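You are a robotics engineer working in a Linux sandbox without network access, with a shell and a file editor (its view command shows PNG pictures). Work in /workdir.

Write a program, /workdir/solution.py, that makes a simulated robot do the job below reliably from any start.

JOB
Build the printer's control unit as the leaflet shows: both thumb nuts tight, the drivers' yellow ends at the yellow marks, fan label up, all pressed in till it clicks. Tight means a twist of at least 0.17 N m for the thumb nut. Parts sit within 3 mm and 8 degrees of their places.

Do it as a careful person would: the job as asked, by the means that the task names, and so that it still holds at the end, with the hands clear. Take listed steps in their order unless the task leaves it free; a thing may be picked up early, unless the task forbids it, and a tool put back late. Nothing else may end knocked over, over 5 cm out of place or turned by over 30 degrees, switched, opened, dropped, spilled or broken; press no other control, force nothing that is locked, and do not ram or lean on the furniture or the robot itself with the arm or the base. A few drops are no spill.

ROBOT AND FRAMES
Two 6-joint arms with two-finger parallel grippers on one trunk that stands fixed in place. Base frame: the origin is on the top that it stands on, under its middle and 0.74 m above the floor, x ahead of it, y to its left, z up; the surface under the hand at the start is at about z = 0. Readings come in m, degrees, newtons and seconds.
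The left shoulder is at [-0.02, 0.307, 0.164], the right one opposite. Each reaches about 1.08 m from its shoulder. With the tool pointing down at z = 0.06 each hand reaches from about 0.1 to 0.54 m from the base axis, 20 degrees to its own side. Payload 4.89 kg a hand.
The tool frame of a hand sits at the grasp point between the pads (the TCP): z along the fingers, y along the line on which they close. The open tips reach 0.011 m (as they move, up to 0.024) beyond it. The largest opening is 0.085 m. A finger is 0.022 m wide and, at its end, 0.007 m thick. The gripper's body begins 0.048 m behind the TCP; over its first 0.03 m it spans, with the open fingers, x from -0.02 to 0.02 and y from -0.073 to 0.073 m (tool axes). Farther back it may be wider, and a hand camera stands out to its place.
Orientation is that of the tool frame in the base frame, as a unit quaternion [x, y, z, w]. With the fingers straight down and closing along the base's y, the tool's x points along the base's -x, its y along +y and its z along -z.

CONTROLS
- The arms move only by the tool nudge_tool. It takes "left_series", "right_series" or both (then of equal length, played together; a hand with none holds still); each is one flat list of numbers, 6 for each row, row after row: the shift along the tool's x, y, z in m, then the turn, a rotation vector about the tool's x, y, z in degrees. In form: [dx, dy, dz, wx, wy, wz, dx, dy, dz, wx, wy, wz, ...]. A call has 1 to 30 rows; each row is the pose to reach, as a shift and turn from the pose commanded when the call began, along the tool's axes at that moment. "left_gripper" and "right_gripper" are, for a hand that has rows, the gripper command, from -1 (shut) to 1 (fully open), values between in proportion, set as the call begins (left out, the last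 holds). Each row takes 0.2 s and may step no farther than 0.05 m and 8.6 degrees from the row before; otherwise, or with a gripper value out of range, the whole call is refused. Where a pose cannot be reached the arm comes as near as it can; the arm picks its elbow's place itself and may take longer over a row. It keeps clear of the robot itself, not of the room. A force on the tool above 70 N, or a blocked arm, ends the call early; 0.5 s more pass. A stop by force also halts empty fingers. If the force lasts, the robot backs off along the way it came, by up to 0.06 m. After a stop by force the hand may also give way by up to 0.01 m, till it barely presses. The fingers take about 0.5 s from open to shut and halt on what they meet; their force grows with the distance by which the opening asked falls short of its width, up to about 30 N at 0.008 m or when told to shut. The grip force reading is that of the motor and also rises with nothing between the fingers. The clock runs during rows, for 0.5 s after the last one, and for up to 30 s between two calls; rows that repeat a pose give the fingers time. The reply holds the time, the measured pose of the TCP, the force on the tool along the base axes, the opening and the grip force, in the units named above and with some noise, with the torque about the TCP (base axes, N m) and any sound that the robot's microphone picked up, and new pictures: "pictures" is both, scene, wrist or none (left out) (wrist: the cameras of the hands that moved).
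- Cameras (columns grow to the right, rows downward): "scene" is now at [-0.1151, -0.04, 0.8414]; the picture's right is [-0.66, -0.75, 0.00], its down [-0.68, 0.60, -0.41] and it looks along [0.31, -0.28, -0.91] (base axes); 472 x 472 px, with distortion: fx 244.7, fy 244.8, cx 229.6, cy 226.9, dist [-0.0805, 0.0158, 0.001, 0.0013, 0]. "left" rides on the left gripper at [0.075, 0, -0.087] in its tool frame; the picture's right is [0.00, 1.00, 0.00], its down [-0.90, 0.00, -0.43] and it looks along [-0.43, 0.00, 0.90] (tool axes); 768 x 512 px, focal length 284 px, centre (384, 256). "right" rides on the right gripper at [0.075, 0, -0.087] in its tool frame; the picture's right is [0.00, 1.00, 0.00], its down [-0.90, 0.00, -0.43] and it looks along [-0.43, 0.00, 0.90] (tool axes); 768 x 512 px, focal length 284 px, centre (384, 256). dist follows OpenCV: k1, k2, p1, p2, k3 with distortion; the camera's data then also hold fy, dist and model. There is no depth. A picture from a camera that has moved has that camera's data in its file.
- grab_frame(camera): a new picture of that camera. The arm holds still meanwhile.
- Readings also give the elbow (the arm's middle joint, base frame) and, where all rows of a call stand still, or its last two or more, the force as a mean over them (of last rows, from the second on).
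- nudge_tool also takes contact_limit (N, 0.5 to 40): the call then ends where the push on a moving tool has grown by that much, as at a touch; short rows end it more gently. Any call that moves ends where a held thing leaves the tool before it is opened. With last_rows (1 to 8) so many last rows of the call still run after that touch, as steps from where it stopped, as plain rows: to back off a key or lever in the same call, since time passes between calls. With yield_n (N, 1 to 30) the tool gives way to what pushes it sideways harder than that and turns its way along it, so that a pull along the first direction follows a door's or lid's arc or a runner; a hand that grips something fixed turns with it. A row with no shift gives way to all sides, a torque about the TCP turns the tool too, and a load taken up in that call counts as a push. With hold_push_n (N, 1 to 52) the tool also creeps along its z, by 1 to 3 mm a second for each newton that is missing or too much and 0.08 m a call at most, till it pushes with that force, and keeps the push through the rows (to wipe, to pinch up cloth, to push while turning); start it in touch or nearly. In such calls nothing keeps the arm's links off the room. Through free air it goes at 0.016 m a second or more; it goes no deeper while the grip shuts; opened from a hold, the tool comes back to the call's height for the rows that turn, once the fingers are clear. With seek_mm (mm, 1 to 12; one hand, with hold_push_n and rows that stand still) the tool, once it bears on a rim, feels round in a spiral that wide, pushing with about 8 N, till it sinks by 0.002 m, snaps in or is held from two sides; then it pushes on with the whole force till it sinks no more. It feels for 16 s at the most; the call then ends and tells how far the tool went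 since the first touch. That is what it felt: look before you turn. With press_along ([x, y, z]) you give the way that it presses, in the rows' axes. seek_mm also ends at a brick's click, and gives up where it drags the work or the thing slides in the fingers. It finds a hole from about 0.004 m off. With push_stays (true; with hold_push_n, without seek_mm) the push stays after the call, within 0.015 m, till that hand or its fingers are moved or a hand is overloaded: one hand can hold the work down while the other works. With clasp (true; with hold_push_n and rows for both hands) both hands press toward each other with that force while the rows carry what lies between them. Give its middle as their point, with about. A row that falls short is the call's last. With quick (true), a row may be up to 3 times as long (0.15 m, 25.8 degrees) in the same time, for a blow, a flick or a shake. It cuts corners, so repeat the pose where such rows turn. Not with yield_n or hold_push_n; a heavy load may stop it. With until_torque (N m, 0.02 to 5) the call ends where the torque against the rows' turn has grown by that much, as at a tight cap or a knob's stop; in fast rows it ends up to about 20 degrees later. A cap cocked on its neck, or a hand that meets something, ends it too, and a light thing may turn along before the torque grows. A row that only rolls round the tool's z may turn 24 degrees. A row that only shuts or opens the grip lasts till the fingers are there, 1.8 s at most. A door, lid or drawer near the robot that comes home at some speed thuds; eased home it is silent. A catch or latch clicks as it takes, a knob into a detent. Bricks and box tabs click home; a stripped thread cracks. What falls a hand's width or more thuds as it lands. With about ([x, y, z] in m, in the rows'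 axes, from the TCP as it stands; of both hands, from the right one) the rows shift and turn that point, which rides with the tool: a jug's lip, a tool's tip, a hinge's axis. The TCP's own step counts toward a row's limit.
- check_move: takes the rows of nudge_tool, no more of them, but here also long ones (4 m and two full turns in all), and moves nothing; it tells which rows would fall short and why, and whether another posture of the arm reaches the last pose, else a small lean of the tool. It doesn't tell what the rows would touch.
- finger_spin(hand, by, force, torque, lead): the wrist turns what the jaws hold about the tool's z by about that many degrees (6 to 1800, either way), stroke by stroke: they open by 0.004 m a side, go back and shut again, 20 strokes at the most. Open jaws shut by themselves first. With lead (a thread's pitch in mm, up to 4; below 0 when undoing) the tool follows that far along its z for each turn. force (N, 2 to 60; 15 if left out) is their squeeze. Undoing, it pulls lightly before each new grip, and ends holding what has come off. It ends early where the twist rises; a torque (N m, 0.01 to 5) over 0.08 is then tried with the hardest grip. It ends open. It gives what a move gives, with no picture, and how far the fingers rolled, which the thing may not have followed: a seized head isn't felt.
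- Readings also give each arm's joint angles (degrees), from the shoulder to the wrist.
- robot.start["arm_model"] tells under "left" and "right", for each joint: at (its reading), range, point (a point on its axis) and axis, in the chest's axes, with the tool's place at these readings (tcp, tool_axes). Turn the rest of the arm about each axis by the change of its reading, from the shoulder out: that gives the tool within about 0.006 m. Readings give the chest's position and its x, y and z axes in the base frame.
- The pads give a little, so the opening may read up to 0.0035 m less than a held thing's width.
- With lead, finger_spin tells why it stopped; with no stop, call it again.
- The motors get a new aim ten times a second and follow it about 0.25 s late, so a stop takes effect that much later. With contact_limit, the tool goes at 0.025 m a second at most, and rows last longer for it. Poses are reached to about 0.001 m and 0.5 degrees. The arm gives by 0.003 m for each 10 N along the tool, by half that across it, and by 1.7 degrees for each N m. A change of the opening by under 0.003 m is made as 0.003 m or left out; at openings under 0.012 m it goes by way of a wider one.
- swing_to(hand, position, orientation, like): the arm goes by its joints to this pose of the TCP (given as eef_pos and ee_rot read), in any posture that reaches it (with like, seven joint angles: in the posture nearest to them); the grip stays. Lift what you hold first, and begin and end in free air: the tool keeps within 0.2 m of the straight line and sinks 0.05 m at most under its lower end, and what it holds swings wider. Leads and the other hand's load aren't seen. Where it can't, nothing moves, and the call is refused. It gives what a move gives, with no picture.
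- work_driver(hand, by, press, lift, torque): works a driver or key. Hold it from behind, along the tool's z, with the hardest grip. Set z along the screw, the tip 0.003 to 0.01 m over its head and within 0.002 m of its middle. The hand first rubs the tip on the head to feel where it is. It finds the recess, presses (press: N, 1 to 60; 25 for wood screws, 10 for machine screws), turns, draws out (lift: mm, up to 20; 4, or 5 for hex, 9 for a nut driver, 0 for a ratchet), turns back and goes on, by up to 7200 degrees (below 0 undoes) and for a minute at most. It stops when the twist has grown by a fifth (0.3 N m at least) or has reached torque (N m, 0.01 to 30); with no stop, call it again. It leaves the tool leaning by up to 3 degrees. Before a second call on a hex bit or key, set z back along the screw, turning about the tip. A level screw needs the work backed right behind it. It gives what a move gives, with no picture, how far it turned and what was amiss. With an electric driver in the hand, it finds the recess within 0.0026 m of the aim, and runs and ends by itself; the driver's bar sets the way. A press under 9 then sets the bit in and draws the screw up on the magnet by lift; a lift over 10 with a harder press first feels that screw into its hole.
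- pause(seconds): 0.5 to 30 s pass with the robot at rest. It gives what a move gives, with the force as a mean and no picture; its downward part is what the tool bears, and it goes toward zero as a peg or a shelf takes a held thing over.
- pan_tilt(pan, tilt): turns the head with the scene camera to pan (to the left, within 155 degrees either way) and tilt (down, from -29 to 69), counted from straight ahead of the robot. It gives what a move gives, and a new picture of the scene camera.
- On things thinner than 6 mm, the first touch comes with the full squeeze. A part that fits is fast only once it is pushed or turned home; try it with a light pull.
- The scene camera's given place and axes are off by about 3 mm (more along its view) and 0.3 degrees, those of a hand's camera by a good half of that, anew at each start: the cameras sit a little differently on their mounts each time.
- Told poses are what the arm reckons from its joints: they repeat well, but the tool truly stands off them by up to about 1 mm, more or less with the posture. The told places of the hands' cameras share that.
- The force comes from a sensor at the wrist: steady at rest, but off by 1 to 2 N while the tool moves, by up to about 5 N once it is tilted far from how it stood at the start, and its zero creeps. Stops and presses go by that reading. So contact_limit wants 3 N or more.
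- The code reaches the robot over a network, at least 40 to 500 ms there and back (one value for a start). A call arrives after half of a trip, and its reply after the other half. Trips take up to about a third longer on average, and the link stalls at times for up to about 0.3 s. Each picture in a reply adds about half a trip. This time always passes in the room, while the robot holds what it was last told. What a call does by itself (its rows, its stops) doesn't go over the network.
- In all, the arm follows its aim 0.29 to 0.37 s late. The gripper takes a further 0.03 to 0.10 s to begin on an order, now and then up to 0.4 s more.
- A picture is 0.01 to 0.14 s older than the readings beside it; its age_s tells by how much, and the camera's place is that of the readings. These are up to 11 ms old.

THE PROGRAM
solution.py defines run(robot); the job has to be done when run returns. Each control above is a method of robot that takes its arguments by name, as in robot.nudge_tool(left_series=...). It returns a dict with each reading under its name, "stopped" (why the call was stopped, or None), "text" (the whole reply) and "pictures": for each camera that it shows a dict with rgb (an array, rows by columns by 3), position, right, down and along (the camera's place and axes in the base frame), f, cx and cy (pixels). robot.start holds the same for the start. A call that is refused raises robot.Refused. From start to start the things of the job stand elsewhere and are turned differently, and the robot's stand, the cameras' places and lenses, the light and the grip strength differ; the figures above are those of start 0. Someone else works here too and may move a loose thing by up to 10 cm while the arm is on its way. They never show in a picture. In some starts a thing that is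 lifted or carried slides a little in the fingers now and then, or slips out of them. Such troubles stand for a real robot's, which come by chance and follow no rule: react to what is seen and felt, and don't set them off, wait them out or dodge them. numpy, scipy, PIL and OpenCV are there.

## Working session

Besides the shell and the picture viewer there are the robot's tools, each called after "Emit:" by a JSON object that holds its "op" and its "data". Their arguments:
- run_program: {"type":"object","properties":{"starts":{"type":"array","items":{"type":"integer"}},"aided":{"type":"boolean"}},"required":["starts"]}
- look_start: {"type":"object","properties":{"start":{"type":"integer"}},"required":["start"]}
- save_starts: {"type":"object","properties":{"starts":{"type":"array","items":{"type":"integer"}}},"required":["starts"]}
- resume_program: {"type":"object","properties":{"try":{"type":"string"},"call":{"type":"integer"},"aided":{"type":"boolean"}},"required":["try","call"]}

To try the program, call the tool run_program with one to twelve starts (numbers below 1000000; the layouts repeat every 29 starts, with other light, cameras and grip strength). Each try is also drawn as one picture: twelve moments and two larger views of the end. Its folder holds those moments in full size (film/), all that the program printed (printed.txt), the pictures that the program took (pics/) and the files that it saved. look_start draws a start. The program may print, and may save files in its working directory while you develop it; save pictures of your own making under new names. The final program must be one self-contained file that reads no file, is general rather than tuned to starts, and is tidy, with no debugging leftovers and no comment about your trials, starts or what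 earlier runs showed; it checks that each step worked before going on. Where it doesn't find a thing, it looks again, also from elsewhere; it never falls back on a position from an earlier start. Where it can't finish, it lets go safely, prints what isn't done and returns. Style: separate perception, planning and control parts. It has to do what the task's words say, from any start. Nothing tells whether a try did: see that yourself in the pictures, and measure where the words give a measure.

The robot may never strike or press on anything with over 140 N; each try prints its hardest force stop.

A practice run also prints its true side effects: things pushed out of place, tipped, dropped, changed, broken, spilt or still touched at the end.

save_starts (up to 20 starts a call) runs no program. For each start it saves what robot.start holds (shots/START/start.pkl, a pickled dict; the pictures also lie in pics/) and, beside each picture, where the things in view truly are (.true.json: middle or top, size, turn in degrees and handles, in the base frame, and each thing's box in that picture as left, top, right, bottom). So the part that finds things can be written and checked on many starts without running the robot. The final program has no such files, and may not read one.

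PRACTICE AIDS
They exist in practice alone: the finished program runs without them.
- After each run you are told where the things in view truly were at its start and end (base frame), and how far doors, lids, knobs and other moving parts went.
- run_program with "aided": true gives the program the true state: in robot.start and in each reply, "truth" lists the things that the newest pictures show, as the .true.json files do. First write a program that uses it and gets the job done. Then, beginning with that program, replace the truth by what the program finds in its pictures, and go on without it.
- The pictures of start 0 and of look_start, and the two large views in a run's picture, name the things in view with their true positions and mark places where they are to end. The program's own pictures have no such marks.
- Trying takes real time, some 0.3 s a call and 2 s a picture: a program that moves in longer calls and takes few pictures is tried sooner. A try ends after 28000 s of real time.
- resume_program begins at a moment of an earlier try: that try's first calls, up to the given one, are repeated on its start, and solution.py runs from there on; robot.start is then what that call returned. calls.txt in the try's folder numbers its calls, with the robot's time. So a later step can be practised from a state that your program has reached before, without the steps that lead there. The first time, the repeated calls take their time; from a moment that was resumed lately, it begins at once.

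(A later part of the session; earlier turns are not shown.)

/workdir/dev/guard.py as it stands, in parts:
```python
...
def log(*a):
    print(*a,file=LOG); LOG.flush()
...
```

```bash
cd /workdir && cat dev/cl.py | head -20; python dev/cl.py 025_start178 178 186 | cut -c1-330; python dev/cl.py 025_start178 255 258 | cut -c1-330
```

```text
import sys,re
# cl.py run lo hi : compact call log
t=open(f'/workdir/runs/{sys.argv[1]}/calls.log').read(); lo,hi=int(sys.argv[2]),int(sys.argv[3])
for b in re.split(r'^#',t,flags=re.M)[1:]:
    n=int(b.split()[0])
    if lo<=n<=hi:
        L=b.split('\n'); h='left' if "'left" in L[0] else 'right'; D={}; X=[]
        for l in L[1:]:
            k,_,v=l.strip().partition(': ')
            if k.startswith(('left_','right_','clock')): D[k]=v
            elif l.strip() and 'joints allow' not in l: X.append(l.strip()[:150])
        a=re.sub(r" wall.*|nudge_tool |'|_series","",L[0])
        a=re.sub(r'(-?\d+\.\d\d)\d+(?=(, -?[\d.]+){0,2}\])',r'\1',a)
        print(a[:125],'->',D.get(h+'_eef_pos'),'F',D.get(h+'_ft_force'),'g',D.get(h+'_finger_gap'),*X)
178 {left: 3 rows [-0.0032, 0.0002, 0.0047, 0.06, -0.01, -0.16], contact_limit: 8} -> [0.1878, -0.4257, 0.0685] F [1.3, 1.0, 0.8] g 0.0121
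179 {left: 10 rows [-0.0068, 0.0, 0.0097, 0.0, 0.0, 0.0], contact_limit: 4} -> [0.1878, -0.426, 0.0609] F [1.3, 0.2, 2.5] g 0.0121 stopped in row 10 (left hand): the force on the tool changed by as much as was asked; the commanded pose now lies on the row's line, as far along as t
180 {left: 4 rows [-0.0018, 0.0, 0.0051, 0.0, 0.0, 0.0]} -> [0.1874, -0.4262, 0.0608] F [2.8, 1.7, 9.4] g 0.0121
181 {left: 3 rows [-0.0009, -0.0002, 0.0035, -0.07, -0.36, -0.14]} -> [0.1874, -0.4262, 0.0608] F [1.5, 0.4, 9.1] g 0.0121 left hand out of reach, approached as far as the arm can: row 2 (row 2: the arm would meet the robot's body; short by 0.004 m and 0.0 degrees)
182 {left: 3 rows [-0.0011, -0.0, 0.0032, 0.07, 0.11, 0.14]} -> [0.1873, -0.4262, 0.0608] F [1.6, 0.7, 8.9] g 0.0121 left hand out of reach, approached as far as the arm can: row 2 (row 2: the arm would meet the robot's body; short by 0.003 m and 0.0 degrees)
183 {left: 3 rows [-0.0008, 0.0, 0.0026, 0.0, 0.0, 0.0]} -> [0.1873, -0.4262, 0.0608] F [2.1, 0.1, 9.0] g 0.0121
184 {left: 4 rows [0.0051, -0.0, -0.0141, 0.0, 0.0, 0.0]} -> [0.1902, -0.4258, 0.0711] F [0.8, 0.1, 1.2] g 0.0121
185 {left: 2 rows [0.0, 0.002, 0.0, 0.0, 0.0, 0.0]} -> [0.1911, -0.4235, 0.0711] F [0.9, 0.5, 0.7] g 0.0121
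186 {left: 1 rows [0.0, -0.002, 0.0, 0.0, 0.0, 0.0]} -> [0.1902, -0.4257, 0.0709] F [1.3, 1.0, 0.5] g 0.0121
255 {left: 5 rows [-0.02, -0.009, 0.0055, 1.10, -4.95, 21.81], quick: True, pictures: wrist} -> [0.1818, -0.4263, 0.0921] F [1.8, -0.5, 0.1] g 0.0121
256 {left: 6 rows [0.0073, 0.0001, 0.0214, -0.01, -0.00, 0.31], contact_limit: 8, pictures: wrist} -> [0.1819, -0.4263, 0.0921] F [1.7, -0.3, -0.1] g 0.0121 left hand out of reach, approached as far as the arm can: row 1 (row 1: the arm would meet the robot's body; short by 0.004 m and 0.0 degrees)
257 {left: 17 rows [0.2515, -0.5975, -0.1962, -29.20, 8.93, -154.95], quick: True} -> [0.4701, 0.1794, 0.1917] F [0.8, -2.3, -0.3] g 0.0 heard: thud stopped in row 17 (left hand): the held thing left the tool; the commanded pose is now the measured one
258 {left: 6 rows [0.1298, 0.1174, -0.1116, 2.67, 1.58, -29.19], quick: True} -> [0.3879, 0.331, 0.3074] F [1.1, -2.3, -1.2] g 0.0
```

```bash
cd /workdir && awk '/===== radio/{c++} c>=1' runs/025_start178/log.txt | grep -v "refit\|result" | sed 's/  */ /g' | cut -c1-170 | awk '/===== relay/{exit} 1' | tail -n +6; echo; awk '/===== blue fuse/{c++} c>=1' runs/025_start178/log.txt | grep -v "result" | sed 's/  */ /g' | cut -c1-170 | awk '/===== fan bridge/{exit} 1'
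```

```text
[417 1459s] inhand radio 0.82 [ 0.3 -0.1 0.4] [-0. 0. -0.]
[419 1464s] let_go radio foot z 0.4 F [-0.3 -1.6 0.4]
[421 1468s] plan radio left final lean 0 0 w 16.9 area 160 [ 0.2107 -0.3096] 0.2s
[423 1479s] see radio L0.86 A0.25 B0.99 OK [ 0.3625 -0.2351 0.0186] [0. 0. 1.] [ 0.5 -1.1 0. ] [ 0. 0. -0.6] [('radio module', [-0.5, 1.1, 0.4], 0)]
[427 1487s] picked 0.0167
[428 1490s] TROUBLE the left arm did not get there (stopped in row 11 (left hand): the held thing left the tool; the commanded pose is now the measured one) ['insert', 'c
[442 1536s] survey [ 0.2095 -0.3113 0. ] 91 ['fan bridge', 'fuse stand'] 45s
[443 1545s] examine radio L0.72 A0.03 B0.98 NO [0.3234 0.0261 0.0186] [0. 0. 1.] [0.3 1.6 0. ] [0. 0. 2.2] [('relay', [-3.4, 2.9, -10.6], 90)]
[444 1548s] examine radio L0.55 A-0.02 B0.98 NO [0.3237 0.026 0.0186] [0. 0. 1.] [-0. 1.5 0. ] [0. 0. 2.7] [('relay', [-3.7, 3.0, -10.6], 90)]
[445 1552s] examine radio L0.48 A-0.38 B0.99 NO [0.4254 0.198 0.0097] [ 0. 0.98 -0.17] [-15.8 0.9 13. ] [-78.9 73. -61.3] [('pin cap', [2.6, -2.0, -3.7], 0)]
[446 1554s] examine radio L0.42 A-0.43 B1.00 NO [0.4294 0.1995 0.0097] [ 0. 0.98 -0.17] [-14.1 7.4 13. ] [89.9 51.4 43.1] [('pin cap', [-1.4, -3.5, -3.7], 0)]
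[447 1557s] examine radio L0.43 A-0.30 B1.00 NO [0.4278 0.2589 0.0097] [ 0. 0.98 -0.17] [-5.3 13.4 13. ] [98.6 19.1 16. ] [('pin cap', [0.2, -2.9, -3.7], 0)]
[450 1569s] examine radio L0.47 A-0.40 B1.00 NO [0.4246 0.2544 0.0097] [ 0. 0.98 -0.17] [-11.7 -9.5 13. ] [-92.4 44.8 -37.6] [('pin cap', [3.4, 1.6, -3.7], 0)]
[451 1575s] examine radio L0.47 A0.24 B0.52 NO [ 0.4314 -0.5306 0.0186] [0. 0. 1.] [-0.7 -5.8 0. ] [ 0. 0. -1.2] []
[453 1586s] examine radio L0.20 A0.39 B0.37 NO [ 0.4364 -0.5141 0.0186] [0. 0. 1.] [10.8 7. 0. ] [ 0. 0. 57.4] []
[454 1590s] examine radio L0.49 A-0.48 B1.00 NO [ 0.4268 -0.2989 0.0186] [0. 0. 1.] [-0.7 -1.4 0. ] [0. 0. 0.6] [('terminal block', [0.2, -1.1, -11.6], 90)]
[455 1592s] examine radio L0.30 A-0.51 B1.00 NO [ 0.427 -0.299 0.0186] [0. 0. 1.] [-0.8 -1.6 0. ] [0. 0. 2.6] [('terminal block', [0.0, -1.0, -11.6], 90)]
[455 1592s] TROUBLE no radio is in sight and within reach ['carry_out', 'move_on', 'plan']
[470 1644s] survey [ 0.2095 -0.3113 0. ] 91 ['fan bridge', 'fuse stand'] 60s
[471 1653s] examine radio L0.72 A0.03 B0.98 NO [0.3233 0.0263 0.0186] [0. 0. 1.] [0.6 0.1 0. ] [ 0. 0. -1.6] [('relay', [-3.3, 2.7, -10.6], 90)]
[472 1656s] examine radio L0.56 A-0.01 B0.98 NO [0.3237 0.0262 0.0186] [0. 0. 1.] [ 0.3 -0.1 0. ] [ 0. 0. -1.3] [('relay', [-3.7, 2.8, -10.6], 90)]
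[473 1660s] examine radio L0.47 A0.17 B0.64 NO [ 0.4048 -0.4958 0.0186] [ 0. 0. -1.] [25. -1. 37.2] [ 12.2 -179.6 -0. ] []
[474 1665s] examine radio L0.47 A0.17 B0.59 NO [ 0.4304 -0.4933 0.0186] [ 0. 0. -1.] [ 5.9 -18.3 37.2] [176.3 36.2 0. ] []
[475 1671s] examine radio L0.44 A-0.30 B1.00 NO [0.4278 0.259 0.0097] [ 0. 0.98 -0.17] [-8.4 -8.6 13. ] [-96.5 30.6 -25.7] [('pin cap', [0.2, -3.0, -3.7], 0)]
[478 1682s] examine radio L0.48 A-0.37 B1.00 NO [0.4248 0.2542 0.0097] [ 0. 0.98 -0.17] [15. 1. 13.] [-81.5 -68.6 57.6] [('pin cap', [3.2, 1.8, -3.7], 0)]
[478 1682s] TROUBLE no radio is in sight and within reach ['carry_out', 'move_on', 'plan']
[492 1729s] survey [ 0.2096 -0.3114 0. ] 91 ['fan bridge', 'fuse stand'] 59s
[493 1737s] examine radio L0.72 A0.05 B0.98 NO [0.3231 0.0263 0.0186] [0. 0. 1.] [0.2 2.8 0. ] [ 0. 0. -1.2] [('relay', [-3.1, 2.7, -10.6], 90)]
[494 1740s] examine radio L0.55 A-0.02 B0.99 NO [0.3234 0.0261 0.0186] [0. 0. 1.] [-0.2 2.8 0. ] [ 0. 0. -1.] [('relay', [-3.4, 2.9, -10.6], 90)]
[495 1744s] examine radio L0.47 A-0.33 B0.99 NO [0.4263 0.1984 0.0097] [ 0. 0.98 -0.17] [-9.3 12.9 13. ] [94.9 36.7 30.8] [('pin cap', [1.7, -2.4, -3.7], 0)]
[496 1746s] examine radio L0.32 A-0.43 B1.00 NO [0.432 0.1936 0.0097] [ 0. 0.98 -0.17] [13.6 2.6 13. ] [ 81.8 -68.1 -57.1] [('pin cap', [-4.0, 2.4, -3.7], 0)]
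[497 1749s] examine radio L0.45 A-0.30 B1.00 NO [0.4278 0.2591 0.0097] [ 0. 0.98 -0.17] [-6.1 11.1 13. ] [97.7 24.6 20.6] [('pin cap', [0.2, -3.1, -3.7], 0)]
[500 1761s] examine radio L0.48 A-0.38 B1.00 NO [0.4251 0.2545 0.0097] [ 0. 0.98 -0.17] [ -8.3 -14.3 13. ] [-96.1 32.1 -27. ] [('pin cap', [2.9, 1.5, -3.7], 0)]
[501 1764s] examine radio L0.58 A-0.31 B0.84 NO [0.4279 0.3295 0.0097] [ 0. 0.98 -0.17] [ 4.9 -0.1 -0.5] [ 0. -29. 5.1] [('pin cap', [3.1, 1.5, -3.7], 0)]
[503 1770s] examine radio L0.44 A-0.32 B0.87 NO [0.4279 0.3297 0.0097] [ 0. 0.98 -0.17] [6.4 0.1 0.4] [ 0. -35. 6.2] [('pin cap', [3.1, 1.3, -3.7], 0)]
[505 1779s] examine radio L0.50 A-0.49 B1.00 NO [ 0.3368 -0.6012 0.0186] [0. 0. 1.] [ 2. -0.7 0. ] [0. 0. 1.8] [('terminal block', [0.2, -0.8, -11.6], 90)]
[506 1782s] examine radio L0.46 A-0.58 B1.00 NO [ 0.3362 -0.6028 0.0186] [0. 0. 1.] [ 0.4 -0.2 0. ] [0. 0. 0.6] [('terminal block', [0.8, 0.8, -11.6], 90)]
[507 1785s] examine radio L0.47 A0.29 B0.55 NO [ 0.4377 -0.4994 0.0186] [0. 0. 1.] [18.2 -0.6 0. ] [ 0. 0. 68.6] []
[508 1790s] examine radio L0.09 A0.42 B0.46 NO [ 0.4317 -0.5253 0.0186] [0. 0. 1.] [-7.9 -6.1 0. ] [ 0. 0. -56.3] []
[509 1794s] examine radio L0.65 A-0.67 B1.00 NO [ 0.4268 -0.3019 0.0186] [0. 0. 1.] [-1.8 2.1 0. ] [ 0. 0. 86.6] [('terminal block', [0.2, 1.9, -11.6], 90)]
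[509 1794s] TROUBLE no radio is in sight and within reach ['carry_out', 'move_on', 'plan']

[735 2381s] ===== blue fuse wall 3129 cpu 262 mem 188
[736 2384s] examine blue f L0.91 A0.77 B1.00 OK [ 0.5584 -0.0476 0.0025] [1. 0. 0.] [ 0. -0.8 -1.4] [ 1.1 -0. 0. ] [('blade fuse', [0.6, -1.4, 0.5], 90)]
[736 2384s] plan blue fuse left table lean 20 20 w 18.8 area 37 [ 0.4878 -0.0568] 0.5s
[738 2393s] see blue f L0.82 A0.58 B1.00 OK [ 0.5582 -0.0494 0.0025] [1. 0. 0.] [ 0. 1.3 -1.3] [-0.2 -0. -0. ] [('blade fuse', [0.8, 0.4, 0.5], 90)]
[742 2401s] picked 0.0191
[743 2403s] inhand blue fuse 0.92 [0.2 0.3 0.1] [ 0. 0. -0.]
[745 2409s] let_go blue fuse foot z -0.1 F [ 2.3 -1.9 1.4]
[747 2412s] plan blue fuse left final lean 48 42 w 18.8 area 25 [ 0.4031 -0.1384] 0.2s
[749 2416s] refit fuse stand True 0.73 [-1.1 -0.1 0. ] [ 0. 0. -0.] z 0.0 1.0s
[750 2420s] see blue f L0.95 A0.63 B1.00 OK [ 0.4926 -0.0486 0.0025] [1. 0. 0.] [ 0. 0.1 -0. ] [ 0.4 -0. 0. ] [('blade fuse', [0.4, 0.6, 0.5], 90)]
[754 2429s] picked 0.0187
[756 2435s] inhand blue fuse 0.83 [-0.5 0.1 -0.1] [-0. -0. -0.]
[756 2435s] refit fuse stand True 0.9 [ 0.8 0.3 -0. ] [ 0. 0. -0.1] z 0.0 0.4s
[757 2438s] inhand blue fuse 0.6 [1.7 0. 0.3] [0. 0. 0.]
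[757 2438s] refit fuse stand True 0.75 [-0.1 0.6 0. ] [0. 0. 0.3] z 0.0 0.6s
[759 2444s] feed blue fuse True short 0.0 calls 1 [0.4 0.2 0.2] [-0.1 -0.2 0.1] tool [-0.1 0.2 -0. ]
[759 2444s] let_go blue fuse foot z 5.4 F [ 3.7 -3.5 2.2]
[761 2447s] plan blue fuse left final lean 0 0 w 5.0 area 191 [ 0.2443 -0.2988] 0.3s
[763 2452s] see blue f L0.75 A0.36 B0.70 OK [ 0.4024 -0.1365 0.0147] [0. 0. 1.] [2.3 0. 0. ] [ 0. 0. -2.] [('blade fuse', [-0.4, -0.5, -0.7], 0)]
[767 2460s] picked 0.0053
[768 2462s] inhand blue fuse 0.71 [ 0.2 -0.4 0. ] [-0. 0. -0.]
[768 2462s] refit chassis True 0.54 [ 0.2 -0.3 0. ] [0. 0. 0.] z 0.0 0.7s
[769 2465s] TROUBLE the left hand met something ['carry_out', 'move_on', 'seat_part', 'insert', 'reach', 'creep']
[770 2468s] inhand blue fuse 0.87 [-0. 0. 0.1] [ 0. -0. -0.]
[772 2474s] let_go blue fuse foot z 0.1 F [ 1.8 -3.5 1.6]
[788 2523s] refit chassis True 0.74 [0.2 0.2 2.1] [0. 0. 0.] z 0.0 0.3s
[788 2523s] survey [ 0.2096 -0.3116 0. ] 91 ['fan bridge', 'fuse stand'] 50s
[789 2526s] examine blue f L0.68 A0.79 B1.00 OK [ 0.4018 -0.2311 0.0025] [1. 0. 0.] [ 0. -0.8 -2.7] [ 0. -0. 0.] [('blade fuse', [0.2, 0.1, 0.5], 90)]
[789 2526s] plan blue fuse left final lean 48 42 w 18.8 area 25 [ 0.4032 -0.1359] 0.1s
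[790 2529s] refit fuse stand True 0.81 [-1.8 0.7 3.9] [0. 0. 0.2] z 0.0 0.7s
[793 2542s] see blue f L0.93 A0.34 B1.00 OK [ 0.4023 -0.2314 0.0025] [1. 0. 0.] [ 0. 0.4 -0.2] [-0.4 0. -0. ] [('blade fuse', [-0.3, 0.4, 0.5], 90)]
[797 2551s] picked 0.0187
[799 2557s] inhand blue fuse 0.84 [-0.5 0.1 -0.1] [-0. -0. 0.]
[799 2557s] refit fuse stand True 0.86 [ 0.7 -0.2 0. ] [ 0. 0. -0.2] z -0.0 0.3s
[800 2560s] inhand blue fuse 0.55 [1.8 0. 0.3] [-0. -0. 0.]
[800 2560s] refit fuse stand True 0.73 [0.2 0.6 0. ] [0. 0. 0.4] z 0.0 0.4s
[803 2566s] feel blue fuse True rim 7.1 probes 1 moved [ 0.1 -0.1 -2.9] F [ 3.3 -3.9 0.7]
[804 2568s] feed blue fuse True short 0.0 calls 3 [-0.1 -0.4 0.4] [ 0.1 0.6 -0. ] tool [ 0.4 -0.4 -0. ]
[804 2568s] let_go blue fuse foot z 5.6 F [ 2.9 -3. 1.8]
[806 2571s] plan blue fuse left final lean 0 0 w 5.0 area 191 [ 0.2433 -0.2989] 0.1s
[808 2576s] see blue f L0.78 A0.35 B0.70 OK [ 0.4025 -0.1347 0.0147] [0. 0. 1.] [ 2.1 -0.5 -0. ] [ 0. 0. -1.8] [('blade fuse', [-0.5, -0.3, -0.7], 0)]
[812 2584s] picked 0.0053
[813 2586s] inhand blue fuse 0.86 [-0.2 -0.5 -0. ] [ 0. -0. 0.]
[813 2586s] refit chassis True 0.59 [ 0.4 -1.1 -0. ] [ 0. 0. -0.5] z 0.0 0.5s
[814 2589s] TROUBLE the left hand met something ['carry_out', 'move_on', 'seat_part', 'insert', 'reach', 'creep']
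[815 2591s] inhand blue fuse 0.87 [-0.4 0. -0. ] [0. 0. 0.]
[817 2597s] let_go blue fuse foot z 0.4 F [ 1.9 -3.2 1.7]
[833 2646s] refit chassis True 0.74 [-0.5 0.6 0. ] [0. 0. 0.1] z 0.0 0.3s
[833 2646s] survey [ 0.2095 -0.3115 0. ] 91 ['fan bridge', 'fuse stand'] 50s
[834 2649s] examine blue f L0.87 A0.78 B1.00 OK [ 0.402 -0.2383 0.0025] [1. 0. 0.] [0. 1.1 1. ] [ 3.6 -0. 0. ] [('blade fuse', [-0.0, 0.3, 0.5], 90)]
[834 2649s] plan blue fuse right final lean 48 42 w 18.8 area 25 [ 0.4034 -0.1334] 0.1s
[835 2651s] refit fuse stand True 0.8 [-2.6 0.9 4.7] [0. 0. 0.2] z 0.0 0.6s
[836 2655s] see blue f L0.88 A0.78 B1.00 OK [ 0.402 -0.2385 0.0025] [1. 0. 0.] [0. 0. 0.2] [-0.2 0. -0. ] [('blade fuse', [0.0, 0.5, 0.5], 90)]
[840 2663s] picked 0.0187
[841 2667s] inhand blue fuse 0.69 [ 1. -0. 0.2] [0. 0. 0.]
[841 2667s] refit fuse stand True 0.78 [ 0.7 0.1 -0. ] [ 0. 0. -0.1] z 0.0 0.6s
[842 2671s] inhand blue fuse 0.52 [-0.5 -0. -0.1] [-0. 0. 0.]
[842 2671s] refit fuse stand False 0.41 [0. 0. 0.] [0. 0. 0.] z 0.0 0.5s
[845 2677s] feel blue fuse True rim 6.5 probes 1 moved [-0.1 0.2 -2.5] F [-0.4 -0.9 -0.2]
[846 2680s] feed blue fuse True short 0.0 calls 3 [ 0.2 -0.3 0.1] [0.1 0.3 0.1] tool [-0. -0.3 -0. ]
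[846 2680s] let_go blue fuse foot z 5.3 F [-0.6 -0.7 0.7]
[848 2683s] plan blue fuse left final lean 0 0 w 5.0 area 191 [ 0.2432 -0.2988] 0.2s
[852 2697s] see blue f L0.83 A0.38 B0.70 OK [ 0.4022 -0.1367 0.0147] [0. 0. 1.] [-1.4 0.2 0. ] [ 0. 0. -0.] [('blade fuse', [-0.2, -0.3, -0.7], 0)]
[856 2704s] picked 0.0053
[857 2707s] inhand blue fuse 0.57 [0.3 0.2 0. ] [ 0. 0. -0.]
[857 2707s] refit chassis True 0.72 [ 0.1 0.6 -0. ] [ 0. 0. -0.1] z 0.0 0.5s
[858 2710s] TROUBLE the left hand met something ['carry_out', 'move_on', 'seat_part', 'insert', 'reach', 'creep']
[859 2713s] inhand blue fuse 0.83 [0.3 0.2 0.2] [-0. 0. 0.]
[861 2719s] let_go blue fuse foot z 0.3 F [ 2.4 -3.4 1.3]
[878 2772s] refit chassis True 0.74 [0.4 0.5 1.2] [0. 0. 0.] z 0.0 0.3s
[878 2772s] survey [ 0.2096 -0.3117 0. ] 91 ['fan bridge', 'fuse stand'] 60s
[879 2775s] examine blue f L0.68 A0.79 B1.00 OK [ 0.403 -0.2255 0.0025] [1. 0. 0.] [ 0. -0.4 -0.2] [0.8 0. 0. ] [('blade fuse', [-0.0, 0.5, 0.5], 90)]
[879 2775s] plan blue fuse left final lean 48 42 w 18.8 area 25 [ 0.4022 -0.1332] 0.1s
[880 2778s] refit fuse stand True 0.8 [-3.6 -0.3 2.3] [0. 0. 0.4] z -0.0 0.9s
[883 2791s] see blue f L0.93 A0.29 B1.00 OK [ 0.4035 -0.2258 0.0025] [1. 0. 0.] [ 0. 0.4 -0.3] [-1. 0. -0.] [('blade fuse', [-0.5, 0.8, 0.5], 90)]
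[887 2800s] picked 0.0187
[889 2806s] inhand blue fuse 0.84 [-0.5 0.1 -0.1] [-0. 0. 0.]
[889 2806s] refit fuse stand True 0.86 [ 0.5 -0.3 0. ] [ 0. 0. -0.3] z 0.0 0.4s
[890 2809s] inhand blue fuse NONE 0.72 [0. 0. 0.] [0. 0. 0.]
[890 2809s] refit fuse stand False 0.52 [0. 0. 0.] [0. 0. 0.] z 0.0 0.6s
[892 2815s] feed blue fuse True short 0.0 calls 1 [ 0. -0.4 -0.8] [0.1 0.1 0.1] tool [-0.6 -0.4 0. ]
[892 2815s] let_go blue fuse foot z 4.4 F [ 2.9 -3.8 4.2]
[894 2822s] plan blue fuse left final lean 0 0 w 5.0 area 191 [ 0.2433 -0.2989] 0.3s
[897 2831s] see blue f L0.75 A0.36 B0.70 OK [ 0.4027 -0.1364 0.0147] [0. 0. 1.] [-0.2 -0. 0. ] [0. 0. 0.3] [('blade fuse', [0.3, 0.4, -0.7], 0)]
[901 2838s] picked 0.0053
[902 2841s] inhand blue fuse 0.66 [ 0.3 -0.1 0.1] [ 0. -0. -0.]
[902 2841s] refit chassis True 0.71 [0.2 1. 0. ] [ 0. 0. -0.2] z 0.0 0.5s
[903 2844s] TROUBLE the left hand met something ['carry_out', 'move_on', 'seat_part', 'insert', 'reach', 'creep']
[904 2846s] inhand blue fuse 0.88 [0.3 0.2 0.1] [-0. 0. -0.]
[906 2852s] let_go blue fuse foot z 0.4 F [ 1.8 -3. 1.3]
```

```bash
cd /workdir && L(){ grep -v "result" runs/025_start$1/log.txt | sed 's/  */ /g; s/\[ /[/g' | awk -v a=$2 -v b=$3 '{n=substr($1,2)+0} n>=a && n<=b' | cut -c1-${4:-170}; }; grep -n "TROUBLE\|NOPLAN" runs/025_start193/log.txt | cut -c1-200 | head -30; L 193 495 560; python dev/cl.py 025_start193 555 566 | cut -c1-330
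```

```text
17:[26 84s] NOPLAN thumb nut [ 0.4235 -0.518   0.009 ] 0.4s
23:[37 109s] NOPLAN thumb nut [ 0.258 -0.29   0.009] 0.1s
122:[172 798s] TROUBLE no camera gets a view ['carry_out', 'move_on', 'plan', 'things_like', 'examine', 'look_at']
213:[327 1150s] NOPLAN terminal block [ 0.3714 -0.8618  0.0063] 0.1s
216:[330 1158s] TROUBLE the right hand met something ['carry_out', 'move_on', 'pick', 'creep']
220:[346 1207s] NOPLAN terminal block [ 0.3713 -0.8618  0.0063] 0.0s
223:[349 1214s] TROUBLE the right hand met something ['carry_out', 'move_on', 'pick', 'creep']
227:[365 1263s] NOPLAN terminal block [ 0.3713 -0.8617  0.0063] 0.0s
233:[376 1288s] NOPLAN terminal block [ 0.334  -0.822   0.0108] 0.0s
247:[437 1402s] TROUBLE the terminal block does not go in ['carry_out', 'move_on', 'seat_part', 'insert']
253:[458 1462s] NOPLAN terminal block [ 0.1049 -0.6012  0.0063] 0.0s
259:[468 1484s] NOPLAN terminal block [ 0.098  -0.65    0.0108] 0.0s
288:[505 1566s] TROUBLE the red fuse is not in the fingers as it should be ['carry_out', 'move_on', 'pick', 'check']
294:[526 1630s] TROUBLE the left arm did not get there (stopped in row 3 (left hand): the held thing left the tool; the commanded pose is now the measured one) ['move_on', 'pick', 'line', 'follow']
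325:[577 1757s] TROUBLE the right arm did not get there (None) ['set_down', 'carry', 'travel', 'cross', 'fly', 'follow']
326:[578 1758s] TROUBLE the right arm did not get there (None) ['set_down', 'carry', 'travel', 'cross', 'fly', 'follow']
327:[579 1759s] TROUBLE the right arm did not get there (None) ['set_down', 'carry', 'travel', 'cross', 'fly', 'follow']
328:[580 1760s] TROUBLE the right arm did not get there (None) ['set_down', 'carry', 'travel', 'cross', 'fly', 'follow']
330:[581 1762s] TROUBLE the right arm did not get there (None) ['set_down', 'carry', 'travel', 'cross', 'fly', 'follow']
332:[582 1765s] TROUBLE the right arm did not get there (None) ['examine', 'look_at', 'travel', 'cross', 'fly', 'follow']
333:[583 1766s] TROUBLE the right arm did not get there (None) ['set_down', 'carry', 'travel', 'cross', 'fly', 'follow']
334:[584 1767s] TROUBLE the right arm did not get there (None) ['set_down', 'carry', 'travel', 'cross', 'fly', 'follow']
335:[585 1768s] TROUBLE the right arm did not get there (None) ['set_down', 'carry', 'travel', 'cross', 'fly', 'follow']
337:[586 1769s] TROUBLE the right arm did not get there (None) ['set_down', 'carry', 'travel', 'cross', 'fly', 'follow']
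339:[587 1770s] TROUBLE the right arm did not get there (None) ['examine', 'look_at', 'travel', 'cross', 'fly', 'follow']
340:[588 1771s] TROUBLE the right arm did not get there (None) ['set_down', 'carry', 'travel', 'cross', 'fly', 'follow']
341:[589 1772s] TROUBLE the right arm did not get there (None) ['set_down', 'carry', 'travel', 'cross', 'fly', 'follow']
342:[590 1773s] TROUBLE the right arm did not get there (None) ['set_down', 'carry', 'travel', 'cross', 'fly', 'follow']
344:[591 1774s] TROUBLE the right arm did not get there (None) ['set_down', 'carry', 'travel', 'cross', 'fly', 'follow']
345:[592 1776s] TROUBLE the right arm did not get there (None) ['set_down', 'carry', 'travel', 'cross', 'fly', 'follow']
[496 1542s] press [16, 26, 36, 44] calls 1 click True moved [-0.1 0.5 -1.1] gap 0.0127
[496 1542s] let_go terminal block foot z 17.0 F [3.3 -5.2 1.1]
[498 1545s] ===== red fuse wall 2033 cpu 137 mem 150
[500 1551s] examine red fu L0.69 A0.74 B0.98 OK [0.1747 -0.3409 0.0025] [1. 0. 0.] [0. 1.3 1. ] [0. 0. 0.] [('blade fuse', [-0.7, -0.1, 0.5], 90)]
[500 1551s] plan red fuse left table ROUGH lean 35 35 w 24.4 area 27 [0.2647 -0.3125] 0.3s
[502 1561s] see red fu L0.81 A0.74 B0.98 OK [0.1738 -0.3404 0.0025] [1. 0. 0.] [0. -0.4 0.9] [0.5 0. 0. ] [('blade fuse', [0.2, -0.6, 0.5], 90)]
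[505 1566s] TROUBLE the red fuse is not in the fingers as it should be ['carry_out', 'move_on', 'pick', 'check']
[519 1609s] refit chassis True 0.67 [-0.8 1.4 0.7] [0. 0. -0.] z 0.0 0.3s
[519 1609s] survey [0.2552 -0.586 0. ] -92 ['fuse stand'] 59s
[520 1612s] examine red fu L0.79 A0.77 B0.99 OK [0.1786 -0.3655 0.0025] [1. 0. 0.] [0. 0.9 0.5] [-0. 0. -0.] [('blade fuse', [-0.6, 0.5, 0.5], 90)]
[520 1612s] plan red fuse left table ROUGH lean 35 35 w 22.4 area 26 [0.2681 -0.3092] 1.8s
[522 1623s] see red fu L0.79 A0.77 B0.99 OK [0.1782 -0.3649 0.0025] [1. 0. 0.] [0. 0.4 0.6] [1. 0. 0.] [('blade fuse', [-0.2, -0.1, 0.5], 90)]
[526 1630s] TROUBLE the left arm did not get there (stopped in row 3 (left hand): the held thing left the tool; the commanded pose is now the measured one) ['move_on', 'p
[540 1672s] refit chassis True 0.67 [-0.6 0.8 -0.2] [0. 0. -0.] z 0.0 0.3s
[540 1672s] survey [0.255 -0.5861 0. ] -92 ['fuse stand'] 57s
[541 1675s] examine red fu L0.64 A0.77 B1.00 OK [0.2394 -0.269 0.0025] [1. 0. 0.] [0. -0.5 1.1] [1.5 0. 0. ] [('blade fuse', [-0.4, -0.0, 0.5], 90)]
[541 1675s] plan red fuse left final lean 48 42 w 18.8 area 25 [0.3539 -0.3908] 0.1s
[542 1678s] refit fuse stand True 0.44 [3.9 -1.5 0.1] [0. 0. 1.3] z 0.0 1.1s
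[544 1688s] see red fu L0.92 A0.60 B1.00 OK [0.2391 -0.269 0.0025] [1. 0. 0.] [0. -0.3 -0.1] [-0.1 0. -0. ] [('blade fuse', [-0.1, 0.0, 0.5], 90)]
[548 1695s] picked 0.0189
[550 1701s] inhand red fuse NONE 0.59 [0. 0. 0.] [0. 0. 0.]
[550 1701s] refit fuse stand True 0.71 [-1.6 2.3 0. ] [0. 0. -1.1] z 0.0 0.3s
[551 1704s] inhand red fuse 0.64 [-0.9 -0. -0.1] [-0. -0. -0.]
[551 1704s] refit fuse stand False 0.29 [0. 0. 0.] [0. 0. 0.] z 0.0 0.5s
[553 1709s] feed red fuse True short 0.0 calls 1 [-0.7 -0.2 -1.2] [-0.1 0.3 -0. ] tool [-0.3 -0.2 0. ]
[553 1709s] let_go red fuse foot z 4.0 F [1.1 0.3 2.1]
[555 1712s] plan red fuse right final lean 20 20 w 5.0 area 86 [0.2214 -0.574 ] 0.2s
[557 1721s] see red fu L0.90 A0.26 B0.70 OK [0.3535 -0.3898 0.0147] [0. 0. 1.] [-1.3 -0.4 0. ] [0. 0. 0.8] [('blade fuse', [-0.5, 0.8, -0.7], 0)]
555 {left: 4 rows [0.0, 0.0, -0.03, 0.0, 0.0, 0.0]} -> [0.3527, -0.347, 0.0515] F [1.0, 0.5, -1.4] g 0.0268
556 {left: 18 rows [-0.3363, -0.0378, -0.6417, -29.73, -34.24, 78.40], quick: True} -> [0.3885, 0.3303, 0.3064] F [-0.4, 0.7, 0.1] g 0.0268
557 {right: 22 rows [0.4228, 0.5856, 0.1781, 18.02, 14.43, -102.21], quick: True, right_gripper: 1.0, pictures: wrist} -> [0.3733, -0.3878, 0.081] F [1.0, -2.6, -0.6] g 0.0852
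558 {right: 5 rows [-0.0005, -0.0014, 0.01, 0.36, -0.07, -0.70], quick: True, right_gripper: -0.6941176470588235} -> [0.3702, -0.3894, 0.0717] F [1.0, -2.0, 0.0] g 0.0127
559 {right: 8 rows [-0.0001, -0.0, 0.0302, -0.07, 0.09, 0.03], contact_limit: 8} -> [0.36, -0.3896, 0.0433] F [0.9, -2.2, 0.0] g 0.0127
560 {right: 1 rows [0.0, 0.0, 0.0, 0.0, 0.0, 0.0], right_gripper: -1.0} -> [0.3601, -0.3896, 0.0433] F [1.0, -2.3, 0.3] g 0.0052
561 {right: 3 rows [0.0069, 0.0001, -0.0188, 0.0, 0.0, 0.0]} -> [0.3602, -0.3895, 0.0632] F [1.4, -2.4, -0.5] g 0.0052
562 {right: 9 rows [0.1381, -0.1823, 0.0158, -0.73, 0.01, 2.68], quick: True, pictures: wrist} -> [0.2282, -0.5737, 0.0954] F [0.9, -2.0, -0.6] g 0.0052
563 {right: 7 rows [-0.0093, -0.0001, 0.0229, -0.00, 0.16, -0.11], contact_limit: 8, pictures: wrist} -> [0.2288, -0.5744, 0.0707] F [1.0, -2.4, 0.1] g 0.0052
564 {right: 3 rows [-0.0019, 0.0001, 0.0052, -0.00, 0.16, -0.08], contact_limit: 8} -> [0.2289, -0.5743, 0.0653] F [0.9, -2.2, -0.1] g 0.0052
565 {right: 11 rows [-0.0045, 0.0, 0.0121, 0.0, 0.0, 0.0], contact_limit: 4} -> [0.2288, -0.5741, 0.0632] F [1.2, -2.0, 1.2] g 0.0052 stopped in row 5 (right hand): the force on the tool changed by as much as was asked; the commanded pose now lies on the row's line, as far along as t
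566 {right: 9 rows [-0.0025, 0.0, 0.0066, 0.0, 0.0, 0.0]} -> [0.229, -0.5742, 0.0578] F [-0.7, -1.0, 6.0] g 0.0052 heard: snap
```

```bash
cd /workdir && L(){ grep -v "result" runs/025_start$1/log.txt | sed 's/  */ /g; s/\[ /[/g' | awk -v a=$2 -v b=$3 '{n=substr($1,2)+0} n>=a && n<=b' | cut -c1-${4:-170}; }; grep "TROUBLE\|=====" runs/025_start174/log.txt | cut -c1-150 | tail -12;  awk '/===== terminal/{c++} c>=3' runs/025_start174/log.txt | sed 's/  */ /g' | cut -c1-170 | head -16; echo; grep "TROUBLE\|=====" runs/025_start189/log.txt | cut -c1-220
```

```text
[279 1127s] ===== terminal block wall 1358 cpu 89 mem 165
[309 1214s] ===== terminal block wall 1448 cpu 94 mem 167
[337 1300s] ===== terminal block wall 1542 cpu 100 mem 177
[337 1300s] TROUBLE no terminal block is in sight and within reach ['carry_out', 'move_on', 'plan']
[353 1359s] TROUBLE no terminal block is in sight and within reach ['carry_out', 'move_on', 'plan']
[367 1409s] TROUBLE no terminal block is in sight and within reach ['carry_out', 'move_on', 'plan']
[384 1473s] TROUBLE no terminal block is in sight and within reach ['carry_out', 'move_on', 'plan']
[387 1480s] ===== red fuse wall 1715 cpu 117 mem 177
[428 1594s] ===== blue fuse wall 1842 cpu 125 mem 180
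[436 1631s] TROUBLE the blue fuse is not in the fingers as it should be ['carry_out', 'move_on', 'pick', 'check']
[490 1798s] ===== fan bridge wall 2113 cpu 151 mem 187
[505 1845s] ===== fan wall 2198 cpu 160 mem 187
[337 1300s] ===== terminal block wall 1542 cpu 100 mem 177
[337 1300s] TROUBLE no terminal block is in sight and within reach ['carry_out', 'move_on', 'plan']
[351 1350s] refit chassis True 0.65 [ 0.7 1. -0.4] [0. 0. 0.1] z 0.0 0.3s
[351 1350s] survey [ 0.3069 -0.4856 0. ] -89 ['fan bridge', 'fuse stand'] 43s
[353 1359s] examine termin L0.54 A0.69 B0.41 OK [0.4448 0.4954 0.0063] [0. 1. 0.] [-12.3 -0. 20.9] [ 0. 121.1 0. ] []
[353 1359s] NOPLAN terminal block [0.4448 0.4954 0.0063] 0.1s
[353 1359s] NOPLAN terminal block [0.4448 0.4954 0.0063] 0.1s
[353 1359s] TROUBLE no terminal block is in sight and within reach ['carry_out', 'move_on', 'plan']
[367 1409s] refit chassis True 0.62 [ 1. 0.4 -0.3] [0. 0. 0.1] z 0.0 0.9s
[367 1409s] survey [ 0.3065 -0.4856 0. ] -89 ['fan bridge', 'fuse stand'] 45s
[367 1409s] TROUBLE no terminal block is in sight and within reach ['carry_out', 'move_on', 'plan']
[382 1464s] refit chassis True 0.65 [ 0.2 0.7 -3.2] [0. 0. 0.] z 0.0 0.3s
[382 1464s] survey [ 0.3066 -0.4854 0. ] -89 ['fan bridge', 'fuse stand'] 50s
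[384 1473s] examine termin L0.59 A0.58 B0.49 OK [0.425 0.4963 0.0063] [0. 1. 0.] [1.3 0. 9.3] [ -0. 120.6 0. ] []
[384 1473s] NOPLAN terminal block [0.425 0.4963 0.0063] 0.1s
[384 1473s] NOPLAN terminal block [0.425 0.4963 0.0063] 0.1s

[0 0s] ===== board wall 1 cpu 1 mem 47
[23 99s] TROUBLE the left hand met something ['carry_out', 'move_on', 'seat_part', 'insert', 'reach', 'creep']
[105 317s] TROUBLE the board does not go in ['carry_out', 'move_on', 'seat_part', 'insert']
[138 430s] ===== thumb nut wall 567 cpu 95 mem 141
[161 644s] ===== thumb nut wall 820 cpu 102 mem 154
[192 865s] ===== driver wall 1077 cpu 108 mem 165
[235 970s] TROUBLE the driver is not in its opening ['carry_out', 'move_on', 'seat_part']
[273 1076s] TROUBLE the driver is not in its opening ['carry_out', 'move_on', 'seat_part']
[330 1244s] ===== driver wall 1492 cpu 149 mem 171
[356 1317s] TROUBLE the driver is not where it was ['carry_out', 'move_on', 'pick']
[405 1450s] TROUBLE the driver is not in its opening ['carry_out', 'move_on', 'seat_part']
[455 1599s] TROUBLE the left arm did not get there (stopped in row 14 (left hand): the held thing left the tool; the commanded pose is now the measured one) ['insert', 'carry', 'travel', 'cross', 'fly', 'follow']
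[490 1697s] ===== driver wall 2001 cpu 195 mem 150
[510 1742s] ===== driver wall 2075 cpu 201 mem 176
[553 1839s] ===== driver wall 2221 cpu 209 mem 176
[555 1845s] TROUBLE no driver is in sight and within reach ['carry_out', 'move_on', 'plan']
[571 1898s] TROUBLE no driver is in sight and within reach ['carry_out', 'move_on', 'plan']
[589 1959s] TROUBLE no driver is in sight and within reach ['carry_out', 'move_on', 'plan']
[607 2022s] TROUBLE no driver is in sight and within reach ['carry_out', 'move_on', 'plan']
[610 2027s] ===== radio wall 2449 cpu 232 mem 176
[652 2146s] ===== relay wall 2598 cpu 249 mem 159
[694 2235s] ===== terminal block wall 2748 cpu 258 mem 182
[730 2322s] ===== terminal block wall 2875 cpu 264 mem 183
[750 2373s] TROUBLE the right arm did not get there (stopped in row 12 (right hand): the held thing left the tool; the commanded pose is now the measured one) ['set_down', 'carry', 'travel', 'cross', 'fly', 'follow']
[824 2555s] ===== terminal block wall 3196 cpu 281 mem 178
[876 2686s] ===== red fuse wall 3391 cpu 291 mem 181
[894 2730s] TROUBLE the red fuse is not where it was ['carry_out', 'move_on', 'pick']
[936 2844s] ===== blue fuse wall 3636 cpu 311 mem 183
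[965 2915s] TROUBLE the blue fuse is not where it was ['carry_out', 'move_on', 'pick']
[998 3016s] TROUBLE the blue fuse is not where it was ['carry_out', 'move_on', 'pick']
[1034 3128s] TROUBLE the blue fuse is not where it was ['carry_out', 'move_on', 'pick']
[1081 3266s] TROUBLE the blue fuse is not where it was ['carry_out', 'move_on', 'pick']
[1084 3271s] ===== fan bridge wall 4113 cpu 352 mem 174
```

```bash
cd /workdir && cat > dev/L.sh <<'E'
#!/bin/bash
grep -v "result" /workdir/runs/$1/log.txt | sed 's/  */ /g; s/\[ /[/g; s/stepper driver/drv/g; s/ \[0\. 0\. 1\.\]/ up/' | awk -v a=$2 -v b=$3 '{n=substr($1,2)+0} n>=a && n<=b' | cut -c1-${4:-150}
E
chmod +x dev/L.sh; dev/L.sh 025_start189 12 138; python dev/cl.py 025_start189 20 26 | cut -c1-260; dev/L.sh 025_start189 215 275; python dev/cl.py 025_start189 226 235 | cut -c1-260
```

```text
[12 48s] refit chassis True 0.71 [-0.2 -1. -2.3] [0. 0. 0.2] z -0.0 0.2s
[12 48s] survey [0.2455 -0.1433 -0. ] -54 ['fan bridge', 'fuse stand'] 58s
[13 52s] examine board L0.82 A0.64 B0.99 OK [0.2414 0.2122 0.014 ] up [1.8 -3. -4.6] [0. 0. 0.3] [('control board', [-0.4, -0.2, 0.0], 0)]
[13 52s] plan board left final lean 0 0 w 16.0 area 323 [0.2161 -0.1029] 6.8s
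[16 71s] see board L0.76 A0.43 B0.98 OK [0.2415 0.2139 0.0178] up [-1.6 0.7 3.8] [0. 0. -0.4] [('control board', [-0.5, -1.9, -3.8], 0)]
[20 84s] picked 0.0159
[21 88s] inhand board 0.71 [-1. -0.6 0.6] [0. 0. 0.]
[21 88s] refit chassis True 0.0 [0. 0. 0.] [0. 0. 0.] z -0.0 0.0s
[22 93s] inhand board 0.72 [-1.5 0.1 -1.5] [-0. 0. -0.]
[22 93s] refit chassis True 0.52 [2.8 0.4 -0. ] [0. 0. -0.4] z 0.0 0.3s
[23 99s] TROUBLE the left hand met something ['carry_out', 'move_on', 'seat_part', 'insert', 'reach', 'creep']
[24 102s] inhand board 0.8 [-0.9 -0.4 0.4] [0. 0. 0.]
[26 111s] let_go board foot z 3.0 F [-0.2 0.3 0.2]
[42 164s] refit chassis True 0.7 [-0.1 -1.3 -3. ] [0. 0. 0.2] z -0.0 0.2s
[42 164s] survey [0.2454 -0.1436 -0. ] -54 ['fan bridge', 'fuse stand'] 51s
[43 168s] examine board L0.81 A0.64 B0.99 OK [0.2424 0.2132 0.0142] up [3.3 -2.8 -4. ] [0. 0. 0.3] [('control board', [-0.4, 0.8, -0.2], 0)]
[43 168s] plan board left final lean 0 0 w 16.0 area 323 [0.2159 -0.1032] 0.3s
[46 184s] see board L0.76 A0.43 B0.99 OK [0.2423 0.2151 0.0179] up [-1.9 0.5 3.8] [0. 0. -0.3] [('control board', [-0.3, -1.1, -3.9], 0)]
[50 196s] picked 0.0159
[51 200s] inhand board 0.69 [-1.1 -0.5 0.4] [0. 0. 0.]
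[51 200s] refit chassis True 0.0 [0. 0. 0.] [0. 0. 0.] z -0.0 0.0s
[52 207s] inhand board 0.69 [-1.1 -0.4 0.3] [0. 0. 0.]
[52 207s] refit chassis True 0.49 [2.7 0.8 -0. ] [0. 0. -0.5] z 0.0 0.4s
[78 261s] feel board False rim 18.5 probes 24 moved [0.3 0.3 1.4] F [0.2 0.2 -1.6]
[78 261s] feed board False short 0.0 calls 25 [-0.4 -0.3 19.9] [-0.1 -0.1 0.1] tool [0.4 -0.3 -0. ]
[79 261s] inhand board 0.72 [-1. -0.2 0.2] [0. 0. 0.]
[79 261s] refit chassis True 0.5 [-0. -0.3 0. ] [0. 0. 0.1] z 0.0 0.5s
[105 317s] feel board False rim 18.3 probes 24 moved [-0.1 0.5 2.1] F [-0.2 0.7 -1.4]
[105 317s] feed board False short 0.0 calls 25 [0.4 0.1 20.4] [-0.1 -0.1 0. ] tool [-0.4 0. -0. ]
[105 317s] TROUBLE the board does not go in ['carry_out', 'move_on', 'seat_part', 'insert']
[106 320s] inhand board 0.77 [-1. -0.2 0.3] [0. 0. 0.]
[108 330s] let_go board foot z 3.1 F [0. 0.5 -0.2]
[124 382s] refit chassis True 0.71 [-0. -0.9 -2.7] [0. 0. 0.] z 0.0 0.2s
[124 382s] survey [0.2455 -0.1436 0. ] -54 ['fan bridge', 'fuse stand'] 52s
[125 387s] examine board L0.82 A0.64 B0.99 OK [0.2428 0.2139 0.0141] up [1.8 -3.5 -4.6] [0. 0. 0.3] [('control board', [-0.8, 0.1, -0.1], 0)]
[125 387s] plan board right final lean 0 0 w 16.0 area 323 [0.2161 -0.1032] 0.2s
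[126 391s] see board L0.77 A0.52 B0.99 OK [0.2426 0.2139 0.0142] up [-0.1 -0.2 0.1] [0. 0. 0.1] [('control board', [-0.6, 0.1, -0.2], 0)]
[130 403s] picked 0.0159
[131 406s] inhand board 0.73 [-0. -0.2 0.2] [0. -0. 0.]
[131 406s] refit chassis True 0.0 [0. 0. 0.] [0. 0. 0.] z 0.0 0.0s
[132 413s] inhand board 0.71 [-0. -0.2 0.2] [-0. 0. -0.]
[132 413s] refit chassis True 0.73 [-0.1 -0. 0. ] [0. 0. 0.1] z 0.0 0.4s
[134 424s] feed board True short 0.0 calls 1 [0. -0. 0.8] [0.1 0.1 -0.2] tool [-0.1 -0. -0. ]
[136 426s] press [8] calls 1 click False moved [0.1 0.1 0. ] gap 0.0159
[136 426s] let_go board foot z 13.9 F [0.5 0.4 -0.3]
[138 430s] ===== thumb nut wall 567 cpu 95 mem 141
20 {left: 3 rows [-0.0, -0.0, -0.02, 0.0, 0.0, 0.0]} -> [0.2397, 0.2095, 0.0619] F [0.5, 0.7, -1.1] g 0.0159
21 {left: 11 rows [-0.2899, -0.131, -0.0305, -0.09, -0.01, -16.13], quick: True, pictures: wrist} -> [0.2159, -0.1075, 0.0918] F [0.3, 0.5, -1.0] g 0.0159
22 {left: 5 rows [0.001, 0.0005, 0.0187, -0.05, -0.13, -0.00], contact_limit: 8, pictures: wrist} -> [0.2161, -0.1063, 0.0735] F [0.1, 0.1, -1.0] g 0.0159
23 {left: 3 rows [-0.0022, -0.0007, 0.0075, 0.10, 0.04, 0.39], contact_limit: 8} -> [0.2167, -0.1087, 0.0697] F [-0.1, 0.5, -0.2] g 0.0159 stopped in row 3 (left hand): the force on the tool changed by as much as was asked; the commanded pose now lies on the r
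24 {left: 11 rows [0.2439, 0.2063, -0.0229, 0.23, 0.05, 15.85], quick: True, pictures: wrist} -> [0.2394, 0.2102, 0.0927] F [0.2, -0.1, -1.3] g 0.0159
25 {left: 12 rows [0.0006, 0.0007, 0.0506, 0.0, -0.03, 0.03], contact_limit: 8} -> [0.2397, 0.2109, 0.0427] F [0.2, 0.3, -1.2] g 0.0159
26 {left: 6 rows [0.0, 0.0, 0.0063, 0.0, 0.0, 0.0], contact_limit: 4} -> [0.2405, 0.2105, 0.0414] F [-0.2, 0.3, 0.2] g 0.0159 stopped in row 3 (left hand): the force on the tool changed by as much as was asked; the commanded pose now lies on the row's line, as
[216 929s] let_go driver foot z 0.2 F [-1.2 0.1 1.7]
[218 933s] plan driver left final lean 0 0 w 12.0 area 154 [0.2041 -0.0331] 0.1s
[220 938s] see driver L0.86 A0.17 B0.99 OK [0.3862 -0.0677 0.0118] up [2.3 -3.9 0. ] [0. 0. -1.7] [('drv', [-4.2, -0.3, 0.3], 0)]
[224 946s] picked 0.0118
[225 950s] inhand driver 0.71 [-0.7 0.1 -0.3] [0. -0. -0.]
[225 950s] refit chassis True 0.23 [-1.9 -2.6 0. ] [0. 0. -0.4] z 0.0 1.0s
[226 953s] inhand driver 0.72 [-1.2 0.1 -0.3] [-0. 0. -0.]
[226 953s] refit chassis True 0.31 [5.2 -0.1 0. ] [0. 0. 0.4] z 0.0 1.2s
[228 959s] feed driver True short 0.0 calls 1 [0.3 -0.6 -1.4] [-0. -0.2 0. ] tool [-0.6 0.2 0. ]
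[233 968s] press [16, 26, 36, 44] calls 4 click False moved [0.1 -0.6 -1.8] gap 0.0118
[235 970s] walled False -3.2
[235 970s] TROUBLE the driver is not in its opening ['carry_out', 'move_on', 'seat_part']
[236 974s] inhand driver 0.72 [-1. 0.2 -0.4] [0. 0. 0.]
[238 980s] let_go driver foot z -1.2 F [0.2 0.9 1.6]
[254 1028s] refit chassis True 0.7 [-1.1 -1.3 -2.8] [0. 0. 0.] z 0.0 0.3s
[254 1028s] survey [0.2447 -0.1431 0. ] -54 ['fan bridge', 'fuse stand'] 39s
[255 1031s] examine driver L0.91 A0.40 B0.99 OK [0.374 -0.0661 0.0118] up [-1. 0.3 0. ] [0. 0. 0.7] [('drv', [-0.0, 0.1, 0.3], 0)]
[255 1031s] plan driver left final lean 0 0 w 12.0 area 154 [0.2023 -0.0329] 0.1s
[258 1043s] see driver L0.89 A0.13 B0.99 OK [0.3779 -0.0655 0.0118] up [0.8 -3.8 0. ] [0. 0. -0.2] [('drv', [-3.9, -0.5, 0.3], 0)]
[262 1051s] picked 0.0118
[263 1055s] inhand driver 0.6 [-0.2 0.2 -0.1] [-0. -0. -0.]
[263 1055s] refit chassis True 0.23 [-1. -2.1 0. ] [0. 0. -1.] z 0.0 1.1s
[264 1059s] inhand driver 0.7 [-0.5 0.2 -0.3] [0. -0. 0.]
[264 1059s] refit chassis True 0.26 [4.7 0.6 0. ] [0. 0. 0.2] z 0.0 1.2s
[266 1065s] feed driver True short 0.0 calls 1 [-0.2 -0.1 0.8] [-0. -0.1 -0.1] tool [-0.1 -0.2 -0. ]
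[271 1074s] press [16, 26, 36, 44] calls 4 click False moved [0.5 -0.3 -1.3] gap 0.0118
[273 1076s] walled False -0.5
[273 1076s] TROUBLE the driver is not in its opening ['carry_out', 'move_on', 'seat_part']
[274 1080s] inhand driver 0.83 [-1.2 0.2 -0.5] [0. -0. 0.]
226 {left: 7 rows [-0.0019, -0.0023, 0.0225, -0.09, 0.02, 0.46], contact_limit: 8, pictures: wrist} -> [0.2027, -0.0313, 0.0686] F [-0.6, 0.8, -0.1] g 0.0118
227 {left: 4 rows [0.0003, 0.0053, 0.0055, -0.09, 0.02, -0.38], contact_limit: 8} -> [0.2055, -0.0359, 0.0626] F [0.0, 0.6, -0.1] g 0.0118
228 {left: 10 rows [-0.0, -0.0, 0.0117, 0.0, 0.0, 0.0], contact_limit: 4} -> [0.2056, -0.036, 0.0523] F [-0.3, 0.7, 0.2] g 0.0118 stopped in row 10 (left hand): the force on the tool changed by as much as was asked; the commanded pose now lies on the row's lin
229 {left: 5 rows [-0.0, -0.0, 0.0062, 0.0, 0.0, 0.0]} -> [0.2056, -0.0361, 0.0522] F [-2.5, 4.9, 16.3] g 0.0118
230 {left: 4 rows [-0.0001, 0.0001, 0.004, 0.21, 0.06, 0.00]} -> [0.2056, -0.0362, 0.0522] F [-4.5, 7.2, 27.1] g 0.0118
231 {left: 3 rows [-0.0001, 0.0001, 0.0039, -0.14, 0.07, -0.00]} -> [0.2057, -0.0365, 0.0508] F [-5.7, 9.1, 35.1] g 0.0118
232 {left: 4 rows [-0.0001, 0.0003, 0.0045, 0.03, 0.25, 0.00]} -> [0.2057, -0.0366, 0.0504] F [-7.8, 11.2, 45.4] g 0.0118
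233 {left: 5 rows [0.0, 0.0001, -0.0168, -0.06, 0.21, -0.00]} -> [0.2057, -0.0366, 0.0505] F [-0.4, 0.9, 0.4] g 0.0118
234 {left: 2 rows [-0.0, 0.002, 0.0, 0.0, 0.0, 0.0]} -> [0.207, -0.0377, 0.0507] F [-0.1, 1.0, -0.2] g 0.0118
235 {left: 1 rows [0.0, -0.002, 0.0, 0.0, 0.0, 0.0]} -> [0.2062, -0.0365, 0.0505] F [0.0, 0.6, -0.4] g 0.0118
```

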